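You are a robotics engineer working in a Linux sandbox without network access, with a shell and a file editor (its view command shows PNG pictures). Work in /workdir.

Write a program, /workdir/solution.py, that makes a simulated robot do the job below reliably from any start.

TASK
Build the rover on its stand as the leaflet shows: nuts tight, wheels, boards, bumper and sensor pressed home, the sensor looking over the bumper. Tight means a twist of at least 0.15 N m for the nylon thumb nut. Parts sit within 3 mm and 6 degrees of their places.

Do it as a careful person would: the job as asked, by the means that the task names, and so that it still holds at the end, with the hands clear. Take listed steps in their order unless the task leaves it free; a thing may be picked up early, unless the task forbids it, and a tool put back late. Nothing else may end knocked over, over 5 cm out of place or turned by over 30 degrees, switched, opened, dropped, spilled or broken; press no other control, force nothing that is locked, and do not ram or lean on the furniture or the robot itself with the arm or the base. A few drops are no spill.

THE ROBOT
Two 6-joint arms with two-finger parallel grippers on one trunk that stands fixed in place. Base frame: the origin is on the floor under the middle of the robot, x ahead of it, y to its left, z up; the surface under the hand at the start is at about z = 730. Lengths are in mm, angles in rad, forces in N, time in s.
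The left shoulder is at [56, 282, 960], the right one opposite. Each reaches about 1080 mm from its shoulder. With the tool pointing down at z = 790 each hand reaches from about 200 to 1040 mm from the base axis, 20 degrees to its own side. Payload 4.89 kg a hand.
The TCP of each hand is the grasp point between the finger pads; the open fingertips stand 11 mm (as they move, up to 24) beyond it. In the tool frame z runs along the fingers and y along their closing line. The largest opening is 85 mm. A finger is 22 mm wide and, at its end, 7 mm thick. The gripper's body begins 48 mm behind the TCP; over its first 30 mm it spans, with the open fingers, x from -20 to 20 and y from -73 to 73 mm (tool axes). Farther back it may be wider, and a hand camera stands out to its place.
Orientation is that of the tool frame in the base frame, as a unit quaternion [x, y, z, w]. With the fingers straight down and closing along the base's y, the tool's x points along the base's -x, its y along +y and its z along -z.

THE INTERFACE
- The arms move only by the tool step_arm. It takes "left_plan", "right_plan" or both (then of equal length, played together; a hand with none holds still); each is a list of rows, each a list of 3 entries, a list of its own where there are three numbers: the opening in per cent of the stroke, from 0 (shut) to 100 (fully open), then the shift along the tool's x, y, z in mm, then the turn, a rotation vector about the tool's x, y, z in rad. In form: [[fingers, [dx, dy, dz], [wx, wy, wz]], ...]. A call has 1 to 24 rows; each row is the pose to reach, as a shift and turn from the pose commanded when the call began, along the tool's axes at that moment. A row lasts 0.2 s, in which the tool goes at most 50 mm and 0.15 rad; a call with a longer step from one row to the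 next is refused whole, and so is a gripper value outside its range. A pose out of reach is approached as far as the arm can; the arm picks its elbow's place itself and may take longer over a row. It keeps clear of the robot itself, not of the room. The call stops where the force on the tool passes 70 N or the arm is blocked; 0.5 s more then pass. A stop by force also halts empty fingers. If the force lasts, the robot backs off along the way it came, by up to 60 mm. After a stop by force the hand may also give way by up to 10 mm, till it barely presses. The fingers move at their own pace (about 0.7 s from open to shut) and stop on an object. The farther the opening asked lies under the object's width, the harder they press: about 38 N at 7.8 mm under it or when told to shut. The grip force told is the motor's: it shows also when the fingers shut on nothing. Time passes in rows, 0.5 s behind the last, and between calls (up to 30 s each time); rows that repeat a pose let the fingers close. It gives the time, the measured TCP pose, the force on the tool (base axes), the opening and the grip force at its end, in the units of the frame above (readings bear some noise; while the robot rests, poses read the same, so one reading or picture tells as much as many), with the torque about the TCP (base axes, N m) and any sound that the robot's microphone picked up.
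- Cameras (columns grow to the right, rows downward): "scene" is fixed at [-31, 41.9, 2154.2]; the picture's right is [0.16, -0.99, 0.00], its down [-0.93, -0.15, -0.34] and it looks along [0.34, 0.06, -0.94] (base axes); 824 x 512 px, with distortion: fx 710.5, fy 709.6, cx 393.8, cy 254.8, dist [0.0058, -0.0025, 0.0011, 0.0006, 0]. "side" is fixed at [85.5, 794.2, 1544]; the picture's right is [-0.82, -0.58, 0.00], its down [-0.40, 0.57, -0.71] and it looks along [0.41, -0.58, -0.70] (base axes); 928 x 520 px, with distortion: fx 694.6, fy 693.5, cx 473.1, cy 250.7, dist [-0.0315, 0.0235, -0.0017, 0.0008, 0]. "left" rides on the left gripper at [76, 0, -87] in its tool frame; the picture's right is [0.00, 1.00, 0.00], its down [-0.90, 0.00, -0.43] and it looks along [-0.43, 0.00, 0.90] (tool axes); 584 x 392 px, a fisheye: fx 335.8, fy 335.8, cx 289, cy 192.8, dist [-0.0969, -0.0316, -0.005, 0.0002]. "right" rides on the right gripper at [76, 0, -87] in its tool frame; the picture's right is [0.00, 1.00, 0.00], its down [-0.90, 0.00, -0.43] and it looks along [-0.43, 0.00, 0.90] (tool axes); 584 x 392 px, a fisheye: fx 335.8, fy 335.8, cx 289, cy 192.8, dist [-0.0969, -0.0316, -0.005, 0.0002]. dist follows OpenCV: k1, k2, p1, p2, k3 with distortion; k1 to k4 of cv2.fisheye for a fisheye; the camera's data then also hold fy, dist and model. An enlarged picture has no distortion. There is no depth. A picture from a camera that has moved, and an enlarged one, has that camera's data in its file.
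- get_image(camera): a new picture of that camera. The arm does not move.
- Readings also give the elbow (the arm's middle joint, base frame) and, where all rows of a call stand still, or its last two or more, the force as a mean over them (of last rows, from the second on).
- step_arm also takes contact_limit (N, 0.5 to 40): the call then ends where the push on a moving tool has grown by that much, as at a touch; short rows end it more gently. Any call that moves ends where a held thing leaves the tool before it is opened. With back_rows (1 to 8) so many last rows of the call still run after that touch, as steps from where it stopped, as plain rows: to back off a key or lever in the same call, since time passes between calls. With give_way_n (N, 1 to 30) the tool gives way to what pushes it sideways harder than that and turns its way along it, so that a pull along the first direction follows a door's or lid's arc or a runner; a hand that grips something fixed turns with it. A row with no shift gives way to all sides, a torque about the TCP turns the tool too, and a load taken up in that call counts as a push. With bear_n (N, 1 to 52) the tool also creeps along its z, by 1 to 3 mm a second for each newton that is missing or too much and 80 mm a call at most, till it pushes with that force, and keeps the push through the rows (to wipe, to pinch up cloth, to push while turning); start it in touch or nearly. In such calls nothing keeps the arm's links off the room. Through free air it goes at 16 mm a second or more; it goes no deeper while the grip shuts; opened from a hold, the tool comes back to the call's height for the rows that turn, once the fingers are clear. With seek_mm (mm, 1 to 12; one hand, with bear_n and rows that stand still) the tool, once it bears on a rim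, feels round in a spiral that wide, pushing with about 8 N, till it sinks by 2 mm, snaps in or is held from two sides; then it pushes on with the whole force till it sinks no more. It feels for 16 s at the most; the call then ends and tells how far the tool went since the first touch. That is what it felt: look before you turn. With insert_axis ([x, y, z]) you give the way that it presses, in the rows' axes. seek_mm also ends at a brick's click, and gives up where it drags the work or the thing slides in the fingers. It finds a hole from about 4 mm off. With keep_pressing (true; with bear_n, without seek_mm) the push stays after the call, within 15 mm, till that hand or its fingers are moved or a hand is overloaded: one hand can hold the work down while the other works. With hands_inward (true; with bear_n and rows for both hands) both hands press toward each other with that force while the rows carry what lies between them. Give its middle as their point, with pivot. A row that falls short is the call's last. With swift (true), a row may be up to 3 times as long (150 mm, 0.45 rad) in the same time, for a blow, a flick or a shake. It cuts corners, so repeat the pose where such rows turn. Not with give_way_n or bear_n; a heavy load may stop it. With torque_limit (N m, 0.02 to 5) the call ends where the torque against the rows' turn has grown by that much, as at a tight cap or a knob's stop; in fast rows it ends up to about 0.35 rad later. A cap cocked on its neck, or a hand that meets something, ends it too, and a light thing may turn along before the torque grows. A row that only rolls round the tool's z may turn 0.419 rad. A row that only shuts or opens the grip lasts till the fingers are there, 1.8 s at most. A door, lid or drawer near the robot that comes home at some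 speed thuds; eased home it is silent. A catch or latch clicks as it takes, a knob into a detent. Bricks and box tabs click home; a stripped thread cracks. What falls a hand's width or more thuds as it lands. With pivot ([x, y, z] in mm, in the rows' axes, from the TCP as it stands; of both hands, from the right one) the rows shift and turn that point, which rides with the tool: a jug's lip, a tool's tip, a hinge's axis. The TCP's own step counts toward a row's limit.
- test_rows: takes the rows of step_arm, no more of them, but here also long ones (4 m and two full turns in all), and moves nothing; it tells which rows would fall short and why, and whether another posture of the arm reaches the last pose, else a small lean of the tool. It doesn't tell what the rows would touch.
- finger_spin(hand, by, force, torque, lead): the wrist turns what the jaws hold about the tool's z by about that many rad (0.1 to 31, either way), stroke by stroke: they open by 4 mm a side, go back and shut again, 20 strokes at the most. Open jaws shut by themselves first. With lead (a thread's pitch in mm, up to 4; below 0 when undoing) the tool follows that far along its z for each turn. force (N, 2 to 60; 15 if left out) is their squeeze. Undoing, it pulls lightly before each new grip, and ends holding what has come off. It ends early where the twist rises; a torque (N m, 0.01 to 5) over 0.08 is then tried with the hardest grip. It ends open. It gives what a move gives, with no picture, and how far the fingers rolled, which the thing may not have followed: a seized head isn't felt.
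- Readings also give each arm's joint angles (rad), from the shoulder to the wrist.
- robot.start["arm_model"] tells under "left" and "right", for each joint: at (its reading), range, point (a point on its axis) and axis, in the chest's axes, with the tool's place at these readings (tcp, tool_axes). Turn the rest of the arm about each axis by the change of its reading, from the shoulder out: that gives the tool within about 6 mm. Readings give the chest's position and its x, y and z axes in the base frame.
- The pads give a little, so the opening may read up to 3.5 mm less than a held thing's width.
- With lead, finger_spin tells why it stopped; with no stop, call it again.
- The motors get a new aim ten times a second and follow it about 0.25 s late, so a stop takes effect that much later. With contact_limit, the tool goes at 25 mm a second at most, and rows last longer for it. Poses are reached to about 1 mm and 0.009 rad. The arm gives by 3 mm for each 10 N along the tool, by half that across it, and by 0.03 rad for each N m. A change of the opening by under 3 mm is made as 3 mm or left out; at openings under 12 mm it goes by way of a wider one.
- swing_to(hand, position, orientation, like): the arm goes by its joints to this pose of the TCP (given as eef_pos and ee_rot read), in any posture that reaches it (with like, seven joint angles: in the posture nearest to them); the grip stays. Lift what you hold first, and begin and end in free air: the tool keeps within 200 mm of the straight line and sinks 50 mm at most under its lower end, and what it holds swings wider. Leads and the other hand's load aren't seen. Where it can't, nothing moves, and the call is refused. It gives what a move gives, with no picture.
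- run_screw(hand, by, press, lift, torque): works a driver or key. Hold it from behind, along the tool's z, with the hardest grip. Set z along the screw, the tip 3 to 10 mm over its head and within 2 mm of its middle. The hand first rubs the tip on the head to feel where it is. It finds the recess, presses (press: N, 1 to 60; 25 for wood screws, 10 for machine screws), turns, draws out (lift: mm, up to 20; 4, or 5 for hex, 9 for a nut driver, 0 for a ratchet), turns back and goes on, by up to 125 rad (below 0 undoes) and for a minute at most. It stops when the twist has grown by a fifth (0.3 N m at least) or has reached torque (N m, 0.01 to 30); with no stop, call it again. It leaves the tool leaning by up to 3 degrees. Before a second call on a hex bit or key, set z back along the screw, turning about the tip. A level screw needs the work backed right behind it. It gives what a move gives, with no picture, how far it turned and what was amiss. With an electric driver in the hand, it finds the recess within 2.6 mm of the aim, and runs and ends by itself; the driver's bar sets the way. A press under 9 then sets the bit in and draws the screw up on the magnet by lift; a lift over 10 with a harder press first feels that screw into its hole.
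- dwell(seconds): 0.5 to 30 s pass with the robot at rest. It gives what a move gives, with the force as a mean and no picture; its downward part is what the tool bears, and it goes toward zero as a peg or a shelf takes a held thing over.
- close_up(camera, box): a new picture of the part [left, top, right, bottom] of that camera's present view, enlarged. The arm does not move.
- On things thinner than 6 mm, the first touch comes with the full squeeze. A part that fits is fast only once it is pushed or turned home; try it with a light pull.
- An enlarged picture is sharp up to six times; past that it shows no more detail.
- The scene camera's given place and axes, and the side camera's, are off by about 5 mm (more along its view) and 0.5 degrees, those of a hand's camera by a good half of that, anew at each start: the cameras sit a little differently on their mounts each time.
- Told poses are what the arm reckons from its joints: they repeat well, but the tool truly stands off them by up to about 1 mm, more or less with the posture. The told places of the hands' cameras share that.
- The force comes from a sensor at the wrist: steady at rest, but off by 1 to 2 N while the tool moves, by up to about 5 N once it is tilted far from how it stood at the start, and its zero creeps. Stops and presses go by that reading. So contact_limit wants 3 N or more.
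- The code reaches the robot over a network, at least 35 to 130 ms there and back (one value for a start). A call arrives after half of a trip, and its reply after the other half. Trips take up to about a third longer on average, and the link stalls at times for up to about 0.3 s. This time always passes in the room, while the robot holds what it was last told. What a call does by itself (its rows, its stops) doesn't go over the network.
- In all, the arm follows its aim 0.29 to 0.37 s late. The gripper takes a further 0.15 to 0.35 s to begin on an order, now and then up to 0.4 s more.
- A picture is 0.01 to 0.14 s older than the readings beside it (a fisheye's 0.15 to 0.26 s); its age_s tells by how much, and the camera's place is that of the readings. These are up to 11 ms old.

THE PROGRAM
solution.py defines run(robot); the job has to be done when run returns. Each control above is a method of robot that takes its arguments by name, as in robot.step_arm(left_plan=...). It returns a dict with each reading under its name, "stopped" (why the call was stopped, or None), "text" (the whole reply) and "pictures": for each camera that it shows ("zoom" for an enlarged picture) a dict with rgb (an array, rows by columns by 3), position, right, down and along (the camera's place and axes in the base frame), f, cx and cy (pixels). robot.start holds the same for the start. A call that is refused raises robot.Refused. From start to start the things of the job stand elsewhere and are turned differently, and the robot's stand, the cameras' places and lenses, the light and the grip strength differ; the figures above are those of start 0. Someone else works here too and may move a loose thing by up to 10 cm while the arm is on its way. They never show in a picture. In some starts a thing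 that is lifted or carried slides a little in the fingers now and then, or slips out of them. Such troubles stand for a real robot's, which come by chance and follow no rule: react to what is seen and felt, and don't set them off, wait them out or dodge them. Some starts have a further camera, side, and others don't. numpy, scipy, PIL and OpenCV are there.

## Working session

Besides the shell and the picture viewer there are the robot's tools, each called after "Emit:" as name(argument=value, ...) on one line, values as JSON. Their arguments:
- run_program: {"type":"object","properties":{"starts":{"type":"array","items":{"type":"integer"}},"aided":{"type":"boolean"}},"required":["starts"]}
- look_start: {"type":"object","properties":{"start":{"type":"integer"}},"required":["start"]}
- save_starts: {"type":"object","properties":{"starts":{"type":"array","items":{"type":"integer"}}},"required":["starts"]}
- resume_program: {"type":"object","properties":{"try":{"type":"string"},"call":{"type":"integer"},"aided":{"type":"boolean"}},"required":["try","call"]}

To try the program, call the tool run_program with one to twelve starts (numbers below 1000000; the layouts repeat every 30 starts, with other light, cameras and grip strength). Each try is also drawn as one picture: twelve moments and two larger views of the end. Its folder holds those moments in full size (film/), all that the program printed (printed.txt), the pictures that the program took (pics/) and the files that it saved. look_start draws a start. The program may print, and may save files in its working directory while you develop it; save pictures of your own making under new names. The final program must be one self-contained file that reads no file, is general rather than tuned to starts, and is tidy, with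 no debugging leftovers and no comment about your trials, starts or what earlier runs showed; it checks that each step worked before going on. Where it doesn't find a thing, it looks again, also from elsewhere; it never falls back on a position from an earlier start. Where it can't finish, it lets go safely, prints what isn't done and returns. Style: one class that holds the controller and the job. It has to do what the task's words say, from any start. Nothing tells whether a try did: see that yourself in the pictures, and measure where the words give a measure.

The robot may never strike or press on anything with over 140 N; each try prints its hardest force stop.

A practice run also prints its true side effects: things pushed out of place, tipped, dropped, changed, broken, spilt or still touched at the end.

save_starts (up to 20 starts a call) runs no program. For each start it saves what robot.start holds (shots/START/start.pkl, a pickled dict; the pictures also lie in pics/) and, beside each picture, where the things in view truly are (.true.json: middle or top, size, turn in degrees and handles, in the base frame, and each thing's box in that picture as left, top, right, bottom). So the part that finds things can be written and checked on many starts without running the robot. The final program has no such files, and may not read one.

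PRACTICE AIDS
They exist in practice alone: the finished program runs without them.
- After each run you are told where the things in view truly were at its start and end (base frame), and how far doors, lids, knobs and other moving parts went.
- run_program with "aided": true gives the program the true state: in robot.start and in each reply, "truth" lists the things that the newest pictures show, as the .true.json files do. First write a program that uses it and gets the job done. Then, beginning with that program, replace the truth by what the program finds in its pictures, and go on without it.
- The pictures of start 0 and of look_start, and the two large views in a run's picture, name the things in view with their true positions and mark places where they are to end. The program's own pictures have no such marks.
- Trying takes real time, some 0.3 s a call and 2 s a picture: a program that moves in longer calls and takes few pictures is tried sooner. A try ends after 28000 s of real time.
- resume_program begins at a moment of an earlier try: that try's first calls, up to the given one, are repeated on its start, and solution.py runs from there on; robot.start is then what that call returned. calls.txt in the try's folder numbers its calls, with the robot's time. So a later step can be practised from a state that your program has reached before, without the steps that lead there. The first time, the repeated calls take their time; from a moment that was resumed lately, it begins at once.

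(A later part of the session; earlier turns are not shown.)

```bash
cd /workdir; cat src/d_find.py src/e_arm.py src/f_grasp.py
```

```text
# ---------------------------------------------------------------- finding parts in pictures

# Each paint's colour in light that shows the mat as listed, and how much glare it may take on.
PAINTS = {"mat": (66, 104, 82, 0), "grey": (120, 121, 122, 20), "white": (185, 183, 178, 20),
          "steel": (140, 138, 136, 90), "slate": (48, 49, 53, 30), "black": (24, 24, 25, 45), "hole": (50, 52, 44, 45),
          "beige": (146, 137, 122, 60), "wood": (140, 108, 74, 30), "orange": (175, 85, 36, 45),
          "yellow": (172, 145, 30, 60), "red": (135, 20, 25, 60), "purple": (62, 36, 80, 60),
          "blue": (42, 100, 178, 70), "navy": (27, 52, 132, 70), "teal": (30, 112, 115, 60),
          "green": (22, 85, 46, 60), "moss": (22, 52, 40, 70), "ivory": (185, 183, 178, 20)}
PAINT_INDEX = {name: i for i, name in enumerate(list(PAINTS) + ["any"])}
SHADES, BRIGHTEST = 40, 300.0


def paint_table():
    """For every colour that a pixel can have, how well it goes with each paint (0 to 1)."""
    def features(rgb):
        logs = np.log(rgb + 5)
        return np.stack([logs[..., 0] - logs[..., 1], logs[..., 2] - logs[..., 1], logs.mean(-1)], -1)

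    levels = ((np.arange(SHADES) + 0.5) / SHADES) ** 2 * BRIGHTEST
    colours = np.stack(np.meshgrid(levels, levels, levels, indexing="ij"), -1).reshape(-1, 3)
    pixels = features(colours).astype(np.float32)
    hue = 0.04 + 1.5 / (colours.mean(1, keepdims=True) + 5)
    spread = np.c_[hue, hue, np.full_like(hue, 0.2)].astype(np.float32)
    odds = np.zeros((len(colours), len(PAINT_INDEX)), np.float32)
    for i, (*rgb, gloss) in enumerate(PAINTS.values()):
        glares = np.linspace(0, 1, 7) ** 2 * gloss
        for light, glare in itertools.product((0.3, 0.45, 0.65, 0.9, 1.2, 1.5), glares):
            miss = np.sum(((pixels - features(light * np.array(rgb) + glare).astype(np.float32)) / spread) ** 2, 1)
            odds[:, i] += (1 + miss / 5) ** -4
    odds[:, -1] = best = odds.max(1)
    return odds / (odds + 0.15 * best[:, None] + 1e-3)


def shade_of(view):
    """The picture as indices into the paint table."""
    steps = np.minimum(np.sqrt(view.smooth * view.gain / BRIGHTEST) * SHADES, SHADES - 1).astype(np.int32)
    return (steps[..., 0] * SHADES + steps[..., 1]) * SHADES + steps[..., 2]


def mat_pixels(view):
    red, green, blue = np.moveaxis(view.smooth + 3, 2, 0)
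    return (green > 1.25 * red) & (green > 1.1 * blue)


def ray(view, pixels):
    directions = np.concatenate([(pixels - view.centre) / view.f, np.ones_like(pixels[..., :1])], -1)
    return directions @ view.pose[:3, :3].T


def on_level(view, pixels, z):
    """Where the pixels' rays reach this height."""
    directions = ray(view, np.asarray(pixels, float))
    reach = (z - view.pose[2, 3]) / np.minimum(directions[..., 2], -0.05)
    return view.pose[:3, 3] + directions * reach[..., None]


def reduced(view, centre, half, grain):
    """A square of the picture, `half` mm to each side of a point, at about `grain` mm a pixel."""
    middle = project(view, centre)
    shrink = view.f / place(inverse(view.pose), centre)[2] * grain
    size = int(2 * half / grain)
    corner = middle - shrink * size / 2
    source = cv2.GaussianBlur(view.smooth, (0, 0), 0.45 * shrink) if shrink > 1.5 else view.smooth
    smooth = cv2.warpAffine(source, np.array([[shrink, 0, corner[0]], [0, shrink, corner[1]]]), (size, size),
                            flags=cv2.INTER_LINEAR | cv2.WARP_INVERSE_MAP, borderMode=cv2.BORDER_REPLICATE)
    return Record(pose=view.pose, f=view.f / shrink, centre=(view.centre - corner) / shrink, smooth=smooth,
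                  gain=view.gain)


def slopes(view):
    """The picture's structure tensor (xx, xy, yy), from relative changes of brightness and tint."""
    logs = np.log(view.smooth + 20)
    logs = 1.5 * logs - 0.9 * logs.mean(2, keepdims=True)
    dx, dy = cv2.Sobel(logs, -1, 1, 0) / 4, cv2.Sobel(logs, -1, 0, 1) / 4
    return np.sum(dx * dx, 2), np.sum(dx * dy, 2), np.sum(dy * dy, 2)


def edge_planes(view):
    """For eight directions, how clear an edge runs that way at or next to each pixel."""
    xx, xy, yy = slopes(view)
    strength = np.hypot(xx - yy, 2 * xy)
    way = np.arctan2(2 * xy, xx - yy)
    clear = strength / (strength + 0.1 ** 2)
    planes = np.dstack([clear * np.maximum(0, -np.cos(way - k * np.pi / 4)) ** 2 for k in range(8)])
    return 0.6 * cv2.dilate(planes, np.ones((3, 3))) + 0.4 * cv2.dilate(planes, np.ones((5, 5)))


def aspect(part, direction):
    """Sample points on the edges and faces that a kind of part shows toward a direction of its own frame."""
    key = tuple(np.round(4 * direction).astype(int))
    if key not in part.aspects:
        body, toward = part.body, unit(key)
        eye = body.middle + 400 * toward
        index = facing_edges(body, eye, np.arange(len(body.points)))
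        length = np.cumsum(boldness(body, eye, index))
        index = index[np.searchsorted(length, (np.arange(80) + 0.5) / 80 * length[-1])]
        grid = np.linspace(-body.radius, body.radius, 40)
        aims = body.middle + np.array(list(itertools.product(grid, grid, [0]))) @ aligning(EZ, toward).T
        reach, owner = cast(body, eye, aims)
        hit = np.flatnonzero(np.isfinite(reach))
        hit = hit[np.linspace(0, len(hit) - 1, 80).astype(int)]
        faces, colours = eye + (aims[hit] - eye) * reach[hit, None], body.colours[owner[hit]]
        keyed = colours == body.colours[0]
        part.aspects[key] = (body.points[index], body.tangents[index], faces,
                             np.array([PAINT_INDEX[c] for c in colours]), faces[keyed if keyed.any() else ...].mean(0))
    return part.aspects[key]


def search(part, view, spot, attitudes, keep=4):
    """The likeliest poses of a part whose main colour shows around a spot on the ground."""
    grain = max(0.7, part.body.radius / 42)
    small = reduced(view, spot, 1.7 * part.body.radius + 20, grain)
    planes, shades = edge_planes(small), shade_of(small)
    eye = view.pose[:3, 3]
    toward = unit(eye - spot)
    edges, tangents, faces, paints, anchors = map(np.array, zip(*[aspect(part, toward @ axes) for axes in attitudes]))
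    hull = part.body.hull @ attitudes[:, 2].T
    anchors = np.einsum("hij,hj->hi", attitudes, anchors)
    origins = spot + toward * ((anchors[:, 2] - hull.min(0)) / toward[2])[:, None] - anchors

    def pixels(points):
        return project(small, points @ attitudes.transpose(0, 2, 1) + origins[:, None])

    size, steps = len(shades), np.arange(-12, 13, 3)
    shifts = np.array(list(itertools.product(steps, steps)))
    at_edges = pixels(edges)
    along = pixels(edges + tangents) - at_edges
    way = np.round(np.arctan2(along[..., 1], along[..., 0]) * 8 / np.pi).astype(int) % 8
    at_edges, at_faces = (np.clip(np.round(p), 12, size - 13).astype(np.int32) @ [1, size]
                          for p in (at_edges, pixels(faces)))
    scores = np.array([planes.reshape(-1, 8)[at_edges + shift, way].mean(1)
                       * PAINT_FIT[shades.ravel()[at_faces + shift], paints].mean(1) for shift in shifts @ [1, size]])
    best, poses = scores.max(0), []
    while len(poses) < keep and best.max() > max(0.15, 0.75 * scores.max()):
        h = best.argmax()
        shift = shifts[scores[:, h].argmax()]
        anchor = origins[h] + anchors[h]
        poses.append(frame(on_level(small, project(small, anchor) + shift, anchor[2]) - anchors[h], attitudes[h]))
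        likeness = np.max([np.sum(attitudes * (attitudes[h] @ same[:3, :3]), (1, 2)) for same in part.turns], 0)
        best[likeness > 1 + 2 * np.cos(np.radians(22))] = 0
    return poses


def paint_share(part, pose, views, others=()):
    """How well the pictures' colours go with the part's faces (0 to 1)."""
    fits = []
    for view in views:
        toward = unit(place(inverse(pose), view.pose[:3, 3]) - part.body.middle)
        _, _, faces, paints, _ = aspect(part, toward)
        points = place(pose, faces)
        shown = in_view(view, points) & ~hidden(view, points, list(others) + view.own)
        columns, rows = np.round(project(view, points[shown])).astype(int).T
        fits.extend(PAINT_FIT[view.shades[rows, columns], paints[shown]])
    return np.mean(fits) if len(fits) > 10 else 0.0


def match(part, pose, views, others=()):
    """How well the pictures bear out a part at this pose (0 to 1)."""
    return edge_share(part.body, pose, views, others) * paint_share(part, pose, views, others)


def covered(view, bodies, paint=None):
    """A mask of the pixels that the bodies, given with their poses, take up; or only their prisms of one paint."""
    mask = np.zeros(view.shades.shape, np.uint8)
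    for body, pose in bodies:
        for colour, rings in body.prisms:
            corners = place(pose, rings.reshape(-1, 3))
            if paint in (None, colour) and place(inverse(view.pose), corners)[:, 2].min() > 10:
                cv2.fillConvexPoly(mask, cv2.convexHull(np.round(project(view, corners)).astype(np.int32)), 1)
    return cv2.dilate(mask, np.ones((9, 9))) > 0


def seeds(part, view, allowed, per_mm):
    """Pixels around which a part may show: patches of its colour or, for the faint ones, of corners."""
    colour, rings = part.body.prisms[0]
    size = np.linalg.norm(rings - rings.mean((0, 1)), axis=2).max() * per_mm / 2
    fitting = PAINT_FIT[view.shades, PAINT_INDEX[colour]]

    def halved(image):
        return cv2.resize(image.astype(np.float32), None, fx=0.5, fy=0.5, interpolation=cv2.INTER_AREA)

    def gathered(image):
        return cv2.GaussianBlur(image, (0, 0), 0.55 * size)

    if part in (NUT, SERVO, RECEIVER):
        xx, xy, yy = slopes(view)
        weight = allowed * (xx + yy > 0.05 ** 2) / (np.sqrt(xx + yy) + 0.1) ** 2
        xx, xy, yy = (gathered(halved(weight * term)) for term in (xx, xy, yy))
        patch, response = None, 5 * (xx + yy - np.hypot(xx - yy, 2 * xy)) * gathered(halved(fitting))
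    else:
        patch = halved(binary_fill_holes(allowed & (fitting > 0.75)))
        response = gathered(patch)
    found = []
    while len(found) < part.count + 3 and response.max() > 0.08:
        peak = np.array(cv2.minMaxLoc(response)[3], float)
        cv2.circle(response, np.int32(peak), int(1.7 * size), 0, -1)
        if patch is not None:
            pixels = np.argwhere(patch > 0.5)[:, ::-1]
            for _ in range(5):
                near = np.linalg.norm(pixels - peak, axis=1) < 1.2 * size
                peak = pixels[near].mean(0) if near.any() else peak
        if all(np.linalg.norm(2 * peak - other) > size for other in found):
            found.append(2 * peak + 0.5)
    return found


def sphere(count):
    """Directions spread evenly all round."""
    z = 1 - (2 * np.arange(count) + 1) / count
    a = np.arange(count) * np.pi * (3 - np.sqrt(5))
    return np.c_[np.sqrt(1 - z * z) * np.cos(a), np.sqrt(1 - z * z) * np.sin(a), z]


def levelled(part, pose):
    """The pose turned about the part's middle into its nearest way of resting, and by how many degrees."""
    up = pose[2, :3]
    ups = [rest[2] for rest in part.rests]
    if part.round:
        ups = [EZ, -EZ, unit([up[0] + 1e-9, up[1], 0])]
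    lying = pose[:3, :3] @ max(ups, key=lambda u: u @ up)
    pivot = frame(place(pose, part.body.middle))
    return pivot @ frame(axes=aligning(lying, EZ)) @ inverse(pivot) @ pose, angle(lying, EZ)


def lowest(part, pose):
    return place(pose, part.body.hull)[:, 2].min()


def overlap(a, b):
    """Whether two things would take up the same room."""
    if np.linalg.norm(middle_of(a) - middle_of(b)) > a.part.body.radius + b.part.body.radius:
        return False
    for one, other in ((a, b), (b, a)):
        body = one.part.body
        inner = np.vstack([body.middle, (body.hull[::3] + body.middle) / 2])
        if np.mean(plane_gaps(other.part.body, place(inverse(other.pose) @ one.pose, inner)).min(1) < 0) > 0.15:
            return True
    return np.linalg.norm(middle_of(a) - middle_of(b)) < 12


def middle_of(thing):
    return place(thing.pose, thing.part.body.middle)


PAINT_FIT = paint_table()
# ---------------------------------------------------------------- arm, gripper and hand camera

SIDES = {"left": 1, "right": -1}
DOWN = np.diag([-1.0, 1.0, -1.0])
SHOULDER = np.array([60.0, 420.0, 960.0])
UPPER_ARM, FOREARM, WRIST_ASIDE, WRIST_LINK, HAND_LENGTH = 425.0, 392.2, 134.0, 100.0, 242.0
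JOINT_LIMITS = np.array([(-2.9, 2.9), (-1.6, 1.9), (0.3, 2.62), (-1.1, 4.45), (0.35, 2.8), (-2.98, 2.98)])
STROKE, LEAST_GAP = 85.2, 2.0


def posture(side, poses):
    """For tool poses: how far the joints stay from their limits (rad), the wrist's roll and its joints' places."""
    mirror = np.array([1, SIDES[side], 1])
    x, z = poses[:, :3, 0] * mirror, poses[:, :3, 2] * mirror
    wrist = poses[:, :3, 3] * mirror - HAND_LENGTH * z - SHOULDER
    out = np.hypot(wrist[:, 0], wrist[:, 1])
    heading = np.arctan2(wrist[:, 1], wrist[:, 0]) + np.arcsin(WRIST_ASIDE / np.maximum(out, 200))
    ahead = np.c_[np.cos(heading), np.sin(heading), 0 * out]
    aside = np.cross(EZ, ahead)
    pitch = np.arctan2(-z[:, 2], -np.sum(z * ahead, 1))
    link = np.sin(pitch)[:, None] * ahead - np.cos(pitch)[:, None] * EZ
    knuckle = wrist - WRIST_LINK * link
    far, high = np.sum(knuckle * ahead, 1), knuckle[:, 2]
    bend = np.clip((far ** 2 + high ** 2 - UPPER_ARM ** 2 - FOREARM ** 2) / (2 * UPPER_ARM * FOREARM), -1, 1)
    elbow = np.arccos(bend)
    lean = np.arctan2(far, high) - np.arctan2(FOREARM * np.sin(elbow), UPPER_ARM + FOREARM * bend)
    roll = np.arctan2(np.sum(np.cross(link, x) * z, 1), -np.sum(link * x, 1))
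    angles = np.c_[-heading, lean, elbow, lean + elbow + pitch - np.pi / 2, np.arccos(-np.sum(z * aside, 1)), roll]
    margin = np.c_[angles - JOINT_LIMITS[:, 0], JOINT_LIMITS[:, 1] - angles, (out - 270) / 200,
                   (wrist[:, 0] - 150) / 200].min(1)
    places = np.stack([wrist, knuckle, knuckle + WRIST_ASIDE * aside], 1) + SHOULDER
    return Record(margin=margin, roll=roll * SIDES[side], places=places * mirror)


def route(side, start, end, shares):
    """Poses along a straight move, the wrist rolling the way that stays inside its range."""
    swing = Rotation.from_matrix(aligning(start[:3, 2], end[:3, 2])).as_rotvec()
    swung = Rotation.from_rotvec(swing).as_matrix() @ start[:3, :3]
    roll = math.atan2(end[:3, 0] @ swung[:, 1], end[:3, 0] @ swung[:, 0])
    first, last = posture(side, np.array([start, end])).roll
    roll += 2 * np.pi * round((first - last - roll) / (2 * np.pi))
    shares = np.asarray(shares, float)[:, None]
    poses = np.tile(np.eye(4), (len(shares), 1, 1))
    poses[:, :3, :3] = (Rotation.from_rotvec(shares * swing).as_matrix() @ start[:3, :3]
                        @ Rotation.from_rotvec(shares * roll * EZ).as_matrix())
    poses[:, :3, 3] = start[:3, 3] + shares * (end[:3, 3] - start[:3, 3])
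    return poses, np.hypot(np.linalg.norm(swing), roll)


def fingertip(opening):
    """How far the fingertips stand beyond the TCP."""
    return math.sqrt(57.5 ** 2 - (37 - (STROKE - opening) / 2) ** 2) - 33


def finger_prisms(opening, gap=0.0, more=0.0):
    """The two fingers' ends in the tool frame: the room they sweep in opening by `gap` a side, grown by `more`."""
    tip, inner, outer = fingertip(opening) + more, opening / 2 - more, opening / 2 + gap + more
    prisms = []
    for s in (1, -1):
        back = np.array([(inner + 2, tip - 7), (outer + 11, tip - 7), (outer + 13.5, tip - 12),
                         (outer + 13.5, tip - 40), (inner + 2, tip - 40)])
        prisms += [block("black", span(11 + more), (s * inner, s * (outer + 6.7)), (tip - 39, tip), 5, 1),
                   prism("black", back * (s, 1), span(7 + more), 0)]
    return prisms


def palm_prisms(opening):
    """The rest of the hand in the tool frame: links, body and camera."""
    tip, half = fingertip(opening), opening / 2
    prisms = [block("black", span(33), span(42), (-102, -58), 20), disc("black", (0, 0), 40, (-200, -100)),
              block("black", (-56, -35), span(18), (-122, -83)), block("black", (64, 100), span(20), (-118, -82)),
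              block("black", (35, 70), span(10), (-135, -105))]
    for s in (1, -1):
        knuckle = [(half, tip - 38), (half + 14, tip - 38), (half + 32, tip - 48), (half + 32, tip - 57), (half, tip - 52)]
        inner = [(half - 1, tip - 40), (half + 13, tip - 40), (22, -94), (4, -90)]
        outer = [(half + 18, tip - 50), (half + 32, tip - 50), (0.28 * half + 58, -105), (0.28 * half + 40, -105)]
        prisms += [prism("black", np.array(outline) * (s, 1), span(wide), 0)
                   for outline, wide in ((knuckle, 14), (inner, 20), (outer, 14))]
    return prisms


@functools.cache
def gripper(opening):
    """The hand as a solid that hides things from its camera."""
    return solid(finger_prisms(opening, more=0.8) + palm_prisms(opening), 100)


@functools.cache
def gripper_points(opening):
    """Points on the fingers, closely spaced, and on the rest of the hand."""
    fingers, palm = surface(finger_prisms(opening, LEAST_GAP), 3), surface(palm_prisms(opening + 2 * LEAST_GAP), 11)
    return fingers.astype(np.float32), palm.astype(np.float32)


def lens_pixel(lens, direction):
    """Where a direction in a fisheye camera's own axes shows in its picture."""
    off = math.atan2(math.hypot(*direction[:2]), direction[2])
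    radius = off * np.polyval(np.r_[lens["dist"][::-1], 1], off ** 2)
    return np.array([lens["cx"], lens["cy"]]) + lens["f"] * radius * direction[:2] / (math.hypot(*direction[:2]) + 1e-9)


def camera_pose(picture):
    axes = np.column_stack([picture["right"], picture["down"], picture["along"]])
    return frame(picture["position"], Rotation.from_matrix(axes).as_matrix())
# ---------------------------------------------------------------- grasps and room for the hand

MAP_CORNER, MAP_SIZE = np.array([200, -800]), np.array([950, 1600])
STEEPEST, SPARE_HOLD = 62.0, 2.5
MEETING_POINT, STAND_OFF = np.array([600.0, 0.0, 1020.0]), 120.0


def insecurity(held, aside, tip, mass):
    """How poor a hold is, from the points of the face that the pads cover (mm, across and along the fingers)."""
    middle = held.mean(0)
    spread = np.sqrt(held.var(0).sum())
    bite = tip - held[:, 1].min()
    return (0.5 * np.log(250 / min(len(held), 250)) + 0.5 * np.log(8 / min(spread, 8)) + np.log(7 / min(bite, 7))
            + np.linalg.norm((middle - mass) * [1, 0.3]) / 20 + abs(middle[0] - aside) / 15)


def grasps_at(part, axis, *limits):
    """The ways to hold a part by one of its holds: tool poses in its frame, width, how insecure, from which side."""
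    low, high = np.array(limits).T
    middle, width, y = (low + high) / 2, high[axis] - low[axis], np.eye(3)[axis]
    grid = [[0] if i == axis else np.linspace(-half, half, int(2 * half) + 1) for i, half in enumerate(high - middle)]
    grid, skin = np.array(list(itertools.product(*grid))), surface(part.body.prisms, 2) - middle
    for degrees in range(0, 360, 15):
        z = turn(y, degrees) @ np.roll(y, 1)
        axes = np.column_stack([np.cross(y, z), y, z])
        face, mass, body = grid @ axes[:, ::2], (part.body.middle - middle) @ axes[:, ::2], skin @ axes
        for aside in (0, -5, 5, -10, 10, -16, 16, -22, 22)[:1 if part is WHEEL else 3 if part is NUT else None]:
            off = np.abs(body[:, 0] - aside)
            under = face[np.abs(face[:, 0] - aside) < 10]
            if len(under) < 20:
                continue
            deepest = min(body[(off < 12.5) & (np.abs(body[:, 1]) > width / 2 + 1), 2].min(initial=np.inf) - 1,
                          body[off < 22, 2].min() + 36, under[:, 1].max() + 8)
            for tip in np.arange(under[:, 1].min() + 2.5, deepest, 1.5):
                held = under[under[:, 1] < tip - 0.4]
                if len(held) > 15:
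                    tool = frame(middle + axes @ [aside, 0, tip - fingertip(width)], axes)
                    cost = insecurity(held, aside, tip, mass) + width / 150
                    yield tool, width, cost, degrees
                    yield tool @ frame(axes=turn(EZ, 180)), width, cost, degrees + 1


def grasps(part):
    """All fair ways to hold a kind of part; those of one `way` come from the same side."""
    if part.grasps is None:
        found, fair = [list(grasps_at(part, *hold)) for hold in [*part.holds, *part.spares]], []
        best = min(cost for options in found[:len(part.holds)] for _, _, cost, _ in options)
        for i, options in enumerate(found):
            least, leeway, extra = best, 3.5 if part is BUMPER else 1.5, 0
            if i >= len(part.holds):
                least, leeway, extra = min((cost for _, _, cost, _ in options), default=0), 1.0, SPARE_HOLD
            fair += [(tool, width, cost - least + extra, 360 * i + way)
                     for tool, width, cost, way in options if cost < least + leeway]
        tools, widths, costs, ways = map(np.array, zip(*fair))
        part.grasps = Record(tools=tools, widths=widths, costs=costs, ways=ways)
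    return part.grasps


def shortlist(part, awkwardness):
    """A few of the possible grasps from each direction: the best one and two that reach less deep or less straight."""
    options = grasps(part)
    order = np.argsort(options.costs + awkwardness)[:np.isfinite(awkwardness).sum()]
    groups = [order[options.ways[order] == way] for way in np.unique(options.ways[order])]
    return np.unique([group[int(share * len(group))] for group in groups for share in (0, 0.2, 0.6)]).astype(int)


def raise_map(heights, body, pose):
    """Enter a body's top into a map of heights, one cell a millimetre."""
    corners = place(pose, body.hull)
    low = np.clip(np.floor(corners[:, :2].min(0)).astype(int) - MAP_CORNER, 0, MAP_SIZE - 1)
    high = np.clip(np.ceil(corners[:, :2].max(0)).astype(int) - MAP_CORNER, 0, MAP_SIZE - 1) + 1
    cells = np.stack(np.meshgrid(*map(np.arange, low, high), [0], indexing="ij"), -1).reshape(-1, 3)
    eye, back = np.r_[corners[:, :2].mean(0), 5e4], inverse(pose)
    points = cells + np.r_[MAP_CORNER, corners[:, 2].mean()]
    reach = cast(body, place(back, eye), place(back, points))[0]
    top = eye[2] + (points[:, 2] - eye[2]) * reach
    patch = heights[low[0]:high[0], low[1]:high[1]]
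    patch[:] = np.maximum(patch, top.reshape(patch.shape))


def widened(heights, by):
    shape = cv2.MORPH_ELLIPSE if 1 < by < 10 else cv2.MORPH_RECT
    return cv2.dilate(heights, cv2.getStructuringElement(shape, (2 * by + 1, 2 * by + 1)))


def headroom(heights, points):
    """For each set of points, the least height of any of them over the map."""
    cells = np.clip((points[..., :2] - (MAP_CORNER - 0.5).astype(np.float32)).astype(np.int32), 0, MAP_SIZE - 1)
    return (points[..., 2] - heights[cells[..., 0], cells[..., 1]]).min(-1)


def cloud_headroom(heights, tools, cloud):
    """The headroom of points of the tool frame, at each tool pose."""
    chunks = np.array_split(tools.astype(np.float32), len(tools) // 100 + 1)
    return np.concatenate([headroom(heights, cloud @ c[:, :3, :3].transpose(0, 2, 1) + c[:, None, :3, 3])
                           for c in chunks])


def strain(side, relief, tools, widths):
    """How awkward each tool pose is (infinite if it can't be taken), and the room beside the fingers there."""
    reach = posture(side, tools)
    costs = np.where((reach.margin > 0) & (tools[:, 2, 2] < -np.cos(np.radians(STEEPEST))),
                     2.5 * np.maximum(0, 0.4 - reach.margin), np.inf)
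    costs[headroom(relief[60], reach.places) < 65] = np.inf
    rooms = np.zeros(len(tools))
    for width in np.unique(widths):
        fingers, palm = gripper_points(round(width))
        left = np.flatnonzero(np.isfinite(costs) & (widths == width))
        left = left[cloud_headroom(relief[1], tools[left], fingers[fingers[:, 2] > fingertip(width) - 1]) > 1]
        for room, above in ((1, 1.0), (2, 1.5), (4, 2.0)):
            left = left[cloud_headroom(relief[max(4, 2 * room)], tools[left], palm) > 6]
            left = left[cloud_headroom(relief[room], tools[left], fingers) > above]
            rooms[left] = room
    return costs + np.array([np.inf, 1.0, 0.35, 0, 0])[rooms.astype(int)], rooms


def clear_of(tool, width, other, other_width, margin=1.5):
    """Whether a hand can draw back from a grasp, its fingers opened, while the other hand has its own."""
    fingers, palm = gripper_points(round(width))
    points = place(inverse(other) @ tool, np.vstack([fingers[::2], palm]))
    back = tool[:3, 2] @ other[:3, :3]
    return all(plane_gaps(gripper(round(other_width)), points - by * back).min() > margin for by in (0, 10, 25, 50, 90))


def meeting(holds):
    """The handiest pose in mid-air for a thing that each hand has by its grasp; None if there is none."""
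    poses = np.array([frame(MEETING_POINT, aligning(EZ, up) @ turn(EZ, a)) for up in sphere(100) for a in range(0, 360, 20)])
    ease = np.full(len(poses), np.inf)
    for (side, grasp), back in itertools.product(holds.items(), (0, STAND_OFF)):
        tools = poses @ grasp @ frame(-back * EZ)
        ease = np.min([ease, posture(side, tools).margin, -SIDES[side] * tools[:, 1, 2] - 0.3, 0.6 - tools[:, 2, 2]], 0)
    return poses[ease.argmax()] if ease.max() > 0.15 else None


def way_up(tool):
    """The direction nearest to the vertical in which open fingers slide past what is between them."""
    return unit(EZ - tool[2, 1] * tool[:3, 1])


def untwisted(part, pose, like):
    """The pose of a round part, turned about its own axis to come nearest to another pose."""
    return frame(pose[:3, 3], aligning(like[:3, 2], pose[:3, 2]) @ like[:3, :3]) if part.round else pose
```

```bash
cd /workdir; cat src/g_arms.py src/h_look.py
```

```text
# ---------------------------------------------------------------- the job

SEEN, TABLE_RIM = 0.45, 60
LOOK_HEIGHT, HOVER, TOUCH_DENT = 400.0, 40.0, 0.3
GIVE = 0.15  # mm that the arm yields to each newton across the tool; along it, twice that
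NUT_TORQUE, NUT_PITCH, NUT_WIDTH = 0.22, 1.0, 23.4
NUT_GRIP = 5.5 + fingertip(NUT_WIDTH)  # the height of the TCP over the nut's foot
MOST_TROUBLES, HANDING_OVER = 14, 8.0


class Trouble(Exception):
    """Something didn't go as planned; the step may be tried again."""


class GivingUp(Exception):
    """The job can't be finished."""


def thing_at(part, pose):
    return Record(part=part, pose=pose, match=0.0, fitted=False, stays=False, views=[])


def slot(part, host, origin, depth, lean, axes=np.eye(3), early=0.0, entered=3.0):
    """A place on the rover, in the frame of the part that takes it.

    The part goes in against that frame's z, `depth` mm deep; the hand may lean by `lean` degrees from that way.
    Where the fingers can't follow all the way, they let go `early` mm before it is home.
    Within `entered` mm of home it is past the rim.
    """
    return Record(part=part, host=host, pose=frame(origin, axes), depth=depth, lean=lean, early=early, entered=entered,
                  snaps=part in (WHEEL, CONTROLLER, RECEIVER, DRIVER, SENSOR, BUMPER), thing=None, done=False)


def leaflet_steps(chassis):
    """The places of the parts, step by step as the leaflet shows them."""
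    base = Record(thing=chassis)
    motors = [slot(MOTOR, base, (43 * s, 36 * t, 11), 10, 46, np.column_stack([s * EX, -s * t * EZ, t * EY]))
              for s in (1, -1) for t in (1, -1)]
    deck = slot(DECK, base, (0, 0, 26.3), 11.7, 16)
    servo = slot(SERVO, deck, (40, 0, 0), 13, 31, turn(EZ, -90))
    return [[slot(BATTERY, base, (0, 0, 0), 6.2, 31)],
            motors,
            [slot(WHEEL, motor, (21, 0, 23.2), 9.5, 46) for motor in motors],
            [deck],
            [slot(NUT, deck, (72 * s, 0, 0), 9.2, 1, entered=7.2) for s in (1, -1)],
            [slot(CONTROLLER, deck, (-4, 0, 0), 8.2, 16, turn(EZ, 90))],
            [slot(RECEIVER, deck, (-47, 31, 0), 8.2, 16, turn(EZ, 180))],
            [slot(DRIVER, deck, (-45, -30, 0), 8.2, 16, turn(EZ, 180))],
            [servo],
            [slot(SENSOR, servo, (0, 0, 27.6), 7.1, 31, turn(EZ, 90))],
            [slot(BUMPER, base, (97, 0, 0), 9, 31, early=9.2, entered=8.3)]]


def goal_of(spot):
    return spot.host.thing.pose @ spot.pose


def push_of(spot):
    return -spot.host.thing.pose[:3, 2]


class RoverBuilder:
    """Drives the two arms and their cameras, and builds the rover."""

    def __init__(self, robot):
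        self.robot, self.told, self.heard = robot, dict(robot.start), ""
        self.bench, self.chassis, self.things, self.steps, self.maps = None, None, [], [], {}
        self.lost, self.tumbled, self.false_leads, self.failures = [], set(), [], []
        self.rover_in_doubt, self.upset, self.troubles = False, False, 0
        self.hands = {}
        for side in SIDES:
            hand = Record(side=side, lens=robot.start["pictures"][side], offset=np.zeros(3), eye=np.eye(4),
                          gain=np.ones(3, np.float32), fingers=100.0, load=None, grip=None, width=0.0, way_in=None,
                          idle_force=np.zeros(3))
            hand.aim = self.tool(hand)
            hand.mount = inverse(hand.aim) @ camera_pose(hand.lens)
            self.hands[side] = hand

    # ------------------------------------------------------------ moving the arms

    def ask(self, control, **arguments):
        reply = getattr(self.robot, control)(**arguments)
        self.told.update(reply)
        self.heard += reply.get("heard") or ""
        return reply

    def tool(self, hand):
        axes = Rotation.from_quat(self.told[hand.side + "_ee_rot"]).as_matrix()
        return frame(self.told[hand.side + "_eef_pos"] + hand.offset, axes)

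    def opening(self, hand):
        return self.told[hand.side + "_opening"]

    def holds(self, hand):
        """Whether the hand still has a load; one that has gone is noted as lost."""
        if hand.load and abs(self.opening(hand) - hand.width) > 0.4 * hand.width:
            self.lose(hand.load.part, place(self.tool(hand) @ hand.grip, hand.load.part.body.middle))
            hand.load = None
        return hand.load is not None

    def lose(self, part, point):
        """Note that a part has fallen near this point, and may lie any way."""
        self.lost.append((part, point))
        self.tumbled.add(part.name)

    def play(self, hand, poses, **options):
        """One call that takes the tool through these poses; gives why it was stopped, if it was."""
        rows = [[hand.fingers, step[:3, 3].tolist(), Rotation.from_matrix(step[:3, :3]).as_rotvec().tolist()]
                for step in inverse(hand.aim) @ np.array(poses)]
        reply = self.ask("step_arm", **{hand.side + "_plan": rows}, **options)
        astray = apart(poses[-1], self.tool(hand)) > np.array([5, 3])
        hand.aim = self.tool(hand) if reply["stopped"] or "bear_n" in options or astray.any() else poses[-1]
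        if reply["stopped"] and "as much as was asked" not in reply["stopped"] or astray.any() and not options: trace("STOP", str(reply["stopped"])[:110], np.array(apart(poses[-1], self.tool(hand))))  #dev
        if hand.load and "left the tool" in (reply["stopped"] or ""):
            self.ask("dwell", seconds=1.5)
            if not self.holds(hand):
                raise Trouble(f"the {self.lost[-1][0].name} slipped out of the fingers")
        return reply["stopped"]

    def glide(self, hand, target, stride=46.0, **options):
        """A straight move that starts and ends gently; gives why it was stopped, if it was."""
        start = hand.aim
        rows = max(apart(start, target)[0] / stride, route(hand.side, start, target, [1])[1] / 0.135)
        legs = int(rows // 19) + 1
        count = int(np.ceil(rows / legs)) + 2 + (rows > 0.3)
        pace = np.minimum(3, np.minimum(np.arange(count), np.arange(count)[::-1]) + 1)
        for leg in range(legs):
            stopped = self.play(hand, route(hand.side, start, target, (leg + np.cumsum(pace) / pace.sum()) / legs)[0],
                                **options)
            if stopped:
                return stopped
        return None

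    def move(self, hand, *targets, **options):
        for target in targets:
            if max(apart(hand.aim, target)) > 0.05:
                stopped = self.glide(hand, target, **options)
                if stopped:
                    raise Trouble(f"the {hand.side} arm was stopped ({stopped})")

    def settle(self, hand):
        """Wait till the arm is at rest."""
        self.ask("dwell", seconds=0.5)
        if np.any(apart(hand.aim, self.tool(hand)) > np.array([1.2, 0.7])):
            hand.aim = self.tool(hand)

    def set_fingers(self, hand, opening):
        hand.fingers = float(np.clip(100 * opening / STROKE, 0, 100))
        self.play(hand, [hand.aim] * 2)

    def lift_needed(self, hand, path):
        """How far a path of tool poses has to be raised to pass well over everything."""
        relief = self.relief()
        cloud = np.vstack([*gripper_points(round(self.opening(hand))), *gripper_points(round(hand.fingers * STROKE / 100))])
        if hand.load:
            cloud = np.vstack([cloud, place(hand.grip, surface(hand.load.part.body.prisms, 6))])
        return max(12 - cloud_headroom(relief[8], path, cloud[::2].astype(np.float32)).min(),
                   70 - headroom(relief[60], posture(hand.side, path).places).min())

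    def has_room(self, hand, tool):
        """Whether the hand, as far open as it is, can stand at this pose without touching anything."""
        cloud = np.vstack([surface(finger_prisms(self.opening(hand), more=-0.5), 3), gripper_points(round(self.opening(hand)))[1]])
        return headroom(self.relief()[0], place(tool, cloud)) > 0 and posture(hand.side, tool[None]).margin[0] > -0.15

    def other(self, hand):
        return self.hands["left" if hand.side == "right" else "right"]

    def travel(self, hand, target, alone=True):
        """Take the hand to a pose over all that stands on the table; if `alone`, the other arm makes way first."""
        def through(*poses):
            return np.vstack([route(hand.side, a, b, np.linspace(0, 1, 25 + int(apart(a, b)[0] / 10)))[0]
                              for a, b in zip(poses, poses[1:])])

        def raised(pose, z):
            return shifted(pose, EZ * max(0, z - pose[2, 3]))

        if alone:
            self.park(self.other(hand))
        between = frame((hand.aim[:3, 3] + target[:3, 3]) / 2, DOWN)
        for stops in ([hand.aim, target], [hand.aim, between, target]):
            if self.lift_needed(hand, through(*stops)) > 0:
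                height = self.lift_needed(hand, through(*[shifted(p, -EZ * p[2, 3]) for p in stops]))
                stops = [hand.aim] + [raised(p, height) for p in stops] + [target]
            if posture(hand.side, through(*stops)).margin.min() > -0.05:
                break
        self.move(hand, *stops[1:])

    def park(self, hand):
        """Draw an arm back to its own side."""
        rest = frame((430, 480 * SIDES[hand.side], TABLE + LOOK_HEIGHT), DOWN)
        if apart(hand.aim, rest)[0] > 20:
            height = max(hand.aim[2, 3], TABLE + 200)
            if self.bench is not None:
                path = route(hand.side, hand.aim, rest, np.linspace(0, 1, 80))[0]
                path[:, 2, 3] = 0
                height = max(hand.aim[2, 3], self.lift_needed(hand, path))
            self.move(hand, shifted(hand.aim, EZ * (height - hand.aim[2, 3])),
                      shifted(rest, EZ * max(0, height - rest[2, 3])), rest)

    # ------------------------------------------------------------ looking

    def look(self, hand, point, half):
        """An enlarged picture from the hand's camera, `half` mm to each side of a point."""
        tool = self.tool(hand)
        local = place(inverse(tool @ hand.eye @ hand.mount), point)
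        left, right = (lens_pixel(hand.lens, (local + EX * side * half) / local[2]) for side in (-1, 1))
        rows, columns = hand.lens["rgb"].shape[:2]
        row = int(np.clip((left[1] + right[1]) / 2, 8, rows - 8))
        box = [int(np.clip(left[0], 0, columns - 40)), row - 8, int(np.clip(right[0], 40, columns)), row + 8]
        picture = self.ask("close_up", camera=hand.side, box=box)["pictures"]["zoom"]
        view = Record(rgb=picture["rgb"], f=picture["f"], centre=np.array([picture["cx"], picture["cy"]]), tool=tool,
                      pose=tool @ hand.eye @ inverse(tool) @ shifted(camera_pose(picture), hand.offset),
                      smooth=cv2.GaussianBlur(picture["rgb"], (0, 0), 0.8).astype(np.float32),
                      own=[(gripper(round(self.opening(h))), self.tool(h)) for h in self.hands.values()],
                      gain=hand.gain)
        view.shades = shade_of(view)
        return view

    def go_to_see(self, hand, point, toward, distance, yaws=range(0, 360, 30)):
        """Bring the camera to look at a point from this direction, or from as near to it as there is room."""
        clear_of_fingers = turn(EY, -12) @ EZ
        for farther, upright in ((0, 0), (50, 0), (0, 1), (80, 1), (200, 4)):
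            way = unit(unit(toward) + upright * EZ)
            axes = [aligning(axes @ clear_of_fingers, -way) @ axes for axes in (turn(EZ, a) @ DOWN for a in yaws)]
            tools = np.array([frame(point + (distance + farther) * way - a @ hand.mount[:3, 3], a) for a in axes])
            costs = strain(hand.side, self.relief(), tools, np.full(len(tools), STROKE))[0]
            costs += [apart(tool, hand.aim)[1] / 200 + apart(tool, frame(axes=DOWN))[1] / 200 for tool in tools]
            for i in np.argsort(costs)[:min(4, np.isfinite(costs).sum())]:
                if self.lift_needed(hand, tools[i:i + 1]) < -10:
                    hand.fingers = hand.fingers if hand.load else 100.0
                    self.travel(hand, tools[i])
                    return self.settle(hand)
        raise Trouble(f"the {hand.side} camera can't be brought over {np.round(point)}")

    def find_mat(self, hand, y):
        """A first guess at the chassis's pose, from the green mat seen from high up; None if it doesn't show whole."""
        self.move(hand, frame((600, y, TABLE + LOOK_HEIGHT + 20), DOWN))
        self.settle(hand)
        view = self.look(hand, place(self.tool(hand) @ hand.mount, (0, -120, 400)), 430)
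        mask = cv2.morphologyEx(mat_pixels(view).astype(np.uint8), cv2.MORPH_OPEN, np.ones((5, 5)))
        _, labels, stats, _ = cv2.connectedComponentsWithStats(mask)
        areas = stats[1:, cv2.CC_STAT_AREA]
        pixels = np.argwhere(np.isin(labels, 1 + np.flatnonzero(areas > 0.2 * areas.max(initial=0))))[:, ::-1]
        if len(pixels) < 1000:
            return None
        points = on_level(view, pixels, TABLE + MAT_THICKNESS)[:, :2]
        middle, size, degrees = cv2.minAreaRect(points.astype(np.float32))
        trace("mat", np.round(middle), np.round(size), degrees)  #dev
        if np.any(np.abs(np.sort(size) - (MAT_HIGH - MAT_LOW)) > 45):
            return None
        yaw = (degrees + 90 * (size[0] > size[1]) + 90) % 180 + 90
        return frame((*middle, TABLE + MAT_THICKNESS + STAND_HEIGHT), turn(EZ, yaw)) @ frame((*-(MAT_LOW + MAT_HIGH) / 2, 0))

    def adjust_camera(self, hand, views, pose, reaches, spread=FREE, height=None):
        """Correct the camera's mounting, and the views, so that all show the chassis at one pose; gives that pose."""
        sightings = [fit(CHASSIS.body, pose, [view], reaches, spread=spread) for view in views]
        shares = np.array([edge_share(CHASSIS.body, seen, [view]) for seen, view in zip(sightings, views)])
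        if shares.max() < 0.4:
            raise Trouble("the chassis doesn't show where the mat has it")
        eye, pose = hand_eye([view.tool for view in views], sightings, (shares / shares.max()) ** 4, height)
        trace("cal", shares, show(np.eye(4), eye), pose[:3, 3], np.array([apart(pose, v.tool @ eye @ inverse(v.tool) @ s)[0] for v, s in zip(views, sightings)]))  #dev
        hand.eye = eye @ hand.eye
        for view in views:
            view.pose = view.tool @ eye @ inverse(view.tool) @ view.pose
        return pose

    def calibrate(self, hand):
        """Learn how the hand's camera sits, from views of the chassis and a touch on it; gives the chassis's pose."""
        side, body, views = SIDES[hand.side], CHASSIS.body, []
        for (x, y), distance, yaw in (((-0.2, 0.1), 340, 0), ((-0.1, -0.45), 270, 60), ((-0.3, 0.3), 260, 130),
                                      ((-0.55, 0), 270, 0), ((0, 0.6), 270, -60), ((0.25, 0.1), 280, -130)):
            self.go_to_see(hand, self.bench[:3, 3], (x, side * y, 1), distance, side * (yaw + np.array([0, -20, 20])))
            views.append(self.look(hand, self.bench[:3, 3], 145))
        mat = np.vstack([view.smooth[mat_pixels(view)][::9] for view in views])
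        hand.gain = (PAINTS["mat"][:3] / np.median(mat, 0)).astype(np.float32)
        starts = [fit(body, self.bench @ frame((x, y, 0)), views[:1], (5, 3, 2, 1), spread=LEVEL)
                  for x in (-9, 0, 9) for y in (-9, 0, 9)]
        pose = max(starts, key=lambda start: edge_share(body, start, views[:1]))
        for reaches in ((5, 4, 3, 2, 1.5, 1), (4, 3, 2, 1.5, 1), (2, 1.5, 1, 0.7)):
            pose = self.adjust_camera(hand, views, pose, reaches, LEVEL)
        pose = self.adjust_camera(hand, views, pose, (1.5, 1, 0.7, 0.5))

        tips = frame(pose[:3, 3] + EZ * fingertip(0), pose[:3, :3] @ turn(EZ, 180) @ DOWN)
        hand.fingers = 0.0
        self.travel(hand, shifted(tips, 50 * EZ))
        self.move(hand, shifted(tips, 5 * EZ))
        if not self.glide(hand, shifted(tips, -6 * EZ), 1.5, contact_limit=4):
            raise Trouble("the fingers didn't meet the chassis")
        self.settle(hand)
        height = self.tool(hand)[2, 3] - fingertip(0) + TOUCH_DENT
        self.move(hand, shifted(tips, 50 * EZ))
        return self.adjust_camera(hand, views, pose, (0.7, 0.5), height=height)

    def sweep(self, hand, shift=(0, 0), toward=(-0.2, 0, 1)):
        """Pictures that cover the half of the mat on this hand's side, and the table around it."""
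        views = []
        for y in (75, 230, 380):
            middle = place(self.bench, ((MAT_LOW + MAT_HIGH)[0] / 2 + shift[0], -SIDES[hand.side] * (y + shift[1]), -STAND_HEIGHT))
            self.go_to_see(hand, middle, toward, 440, [0])
            views += [self.look(hand, middle + x * EX, 170) for x in (-100, 100)]
        return views

    def locate(self):
        """Find the mat, and by it the chassis."""
        left, right = self.hands["left"], self.hands["right"]
        for hand in (left, right):
            self.move(hand, shifted(hand.aim, EZ * (TABLE + LOOK_HEIGHT - hand.aim[2, 3])))
        self.park(right)
        for y in (20, -60, 100):
            self.bench = self.find_mat(left, y + 9 * self.troubles)
            if self.bench is not None:
                self.chassis = thing_at(CHASSIS, self.bench)
                self.chassis.fitted, self.things = True, [self.chassis]
                return
        raise Trouble("the mat wasn't found")

    def survey(self):
        """Calibrate both cameras on the chassis, and find the loose parts."""
        left, right = self.hands["left"], self.hands["right"]
        self.bench = self.chassis.pose = self.calibrate(left)
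        views = self.sweep(left)
        disagreement = self.bench[:3, 3] - self.calibrate(right)[:3, 3]
        right.offset, right.aim = right.offset + disagreement, shifted(right.aim, disagreement)
        self.scan(views + self.sweep(right))
        self.steps = leaflet_steps(self.chassis)

    def take_stock(self):
        """Look again, from elsewhere, if any part is missing, so that no hand runs into one unseen."""
        for hand in reversed(self.hands.values()):
            if any(self.missing(part) for part in LOOSE):
                self.scan(self.sweep(hand, (30, 30), (-0.45, 0.2 * SIDES[hand.side], 1)))
        trace("stock", [(p.name, self.missing(p)) for p in LOOSE if self.missing(p)], [(t.part.name[:3], round(float(t.match), 2)) for t in self.things if t.match < 0.6])  #dev

    def landmark(self):
        """The largest part of the rover that shows from above."""
        return [thing for thing in self.things if thing.fitted and thing.part in (CHASSIS, DECK)][-1]

    def sight_rover(self, views, host=None, more=()):
        """Find the rover anew from close by, and on it the part that is to take the next one."""
        mark = self.landmark()
        others = self.bodies(but=mark) + list(more)
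        pose = fit(mark.part.body, mark.pose, views, (4, 2.5, 1.5, 1, 0.7, 0.5), others, ON_STAND)
        trace("rover", edge_share(mark.part.body, pose, views, others), show(mark.pose, pose))  #dev
        self.rover_in_doubt = edge_share(mark.part.body, pose, views, others) < 0.8 * SEEN
        if self.rover_in_doubt:
            raise Trouble("the rover isn't where it was")
        self.shift_rover(pose)
        if host is not None and host is not mark:
            pose = fit(host.part.body, host.pose, views, (1, 0.7, 0.5, 0.4), self.bodies(but=host) + list(more), ON_ROVER)
            trace("host", edge_share(host.part.body, pose, views, self.bodies(host) + list(more)), show(host.pose, pose))  #dev
            host.pose = pose

    def shift_rover(self, pose):
        """Note that the landmark stands at this pose, and all that is fitted with it."""
        change = pose @ inverse(self.landmark().pose)
        for thing in self.things:
            if thing.fitted:
                thing.pose = change @ thing.pose

    def find_rover(self, hand):
        """Seek the rover from high up, in case it has been pushed."""
        mark = self.landmark()
        part, middle = mark.part, middle_of(mark)
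        self.go_to_see(hand, middle, (-0.2, 0, 1), 400)
        view = self.look(hand, middle, 240)
        attitudes = np.array([turn(EZ, yaw) @ mark.pose[:3, :3] for yaw in range(-32, 33, 4)])
        poses = [mark.pose] + [pose for x, y in itertools.product(range(-90, 91, 45), repeat=2) for pose in
                               search(part, view, np.r_[middle[:2] + (x, y), lowest(part, mark.pose)], attitudes, 1)]
        poses = [fit(part.body, pose, [view], (5, 4, 3, 2, 1.5, 1), spread=RESTING) for pose in poses]
        self.shift_rover(max(poses, key=lambda pose: edge_share(part.body, pose, [view], within=1)))
        self.go_to_see(hand, middle_of(mark), (-0.2, 0, 1), 280)
        self.sight_rover([self.look(hand, middle_of(mark), 135)])
```

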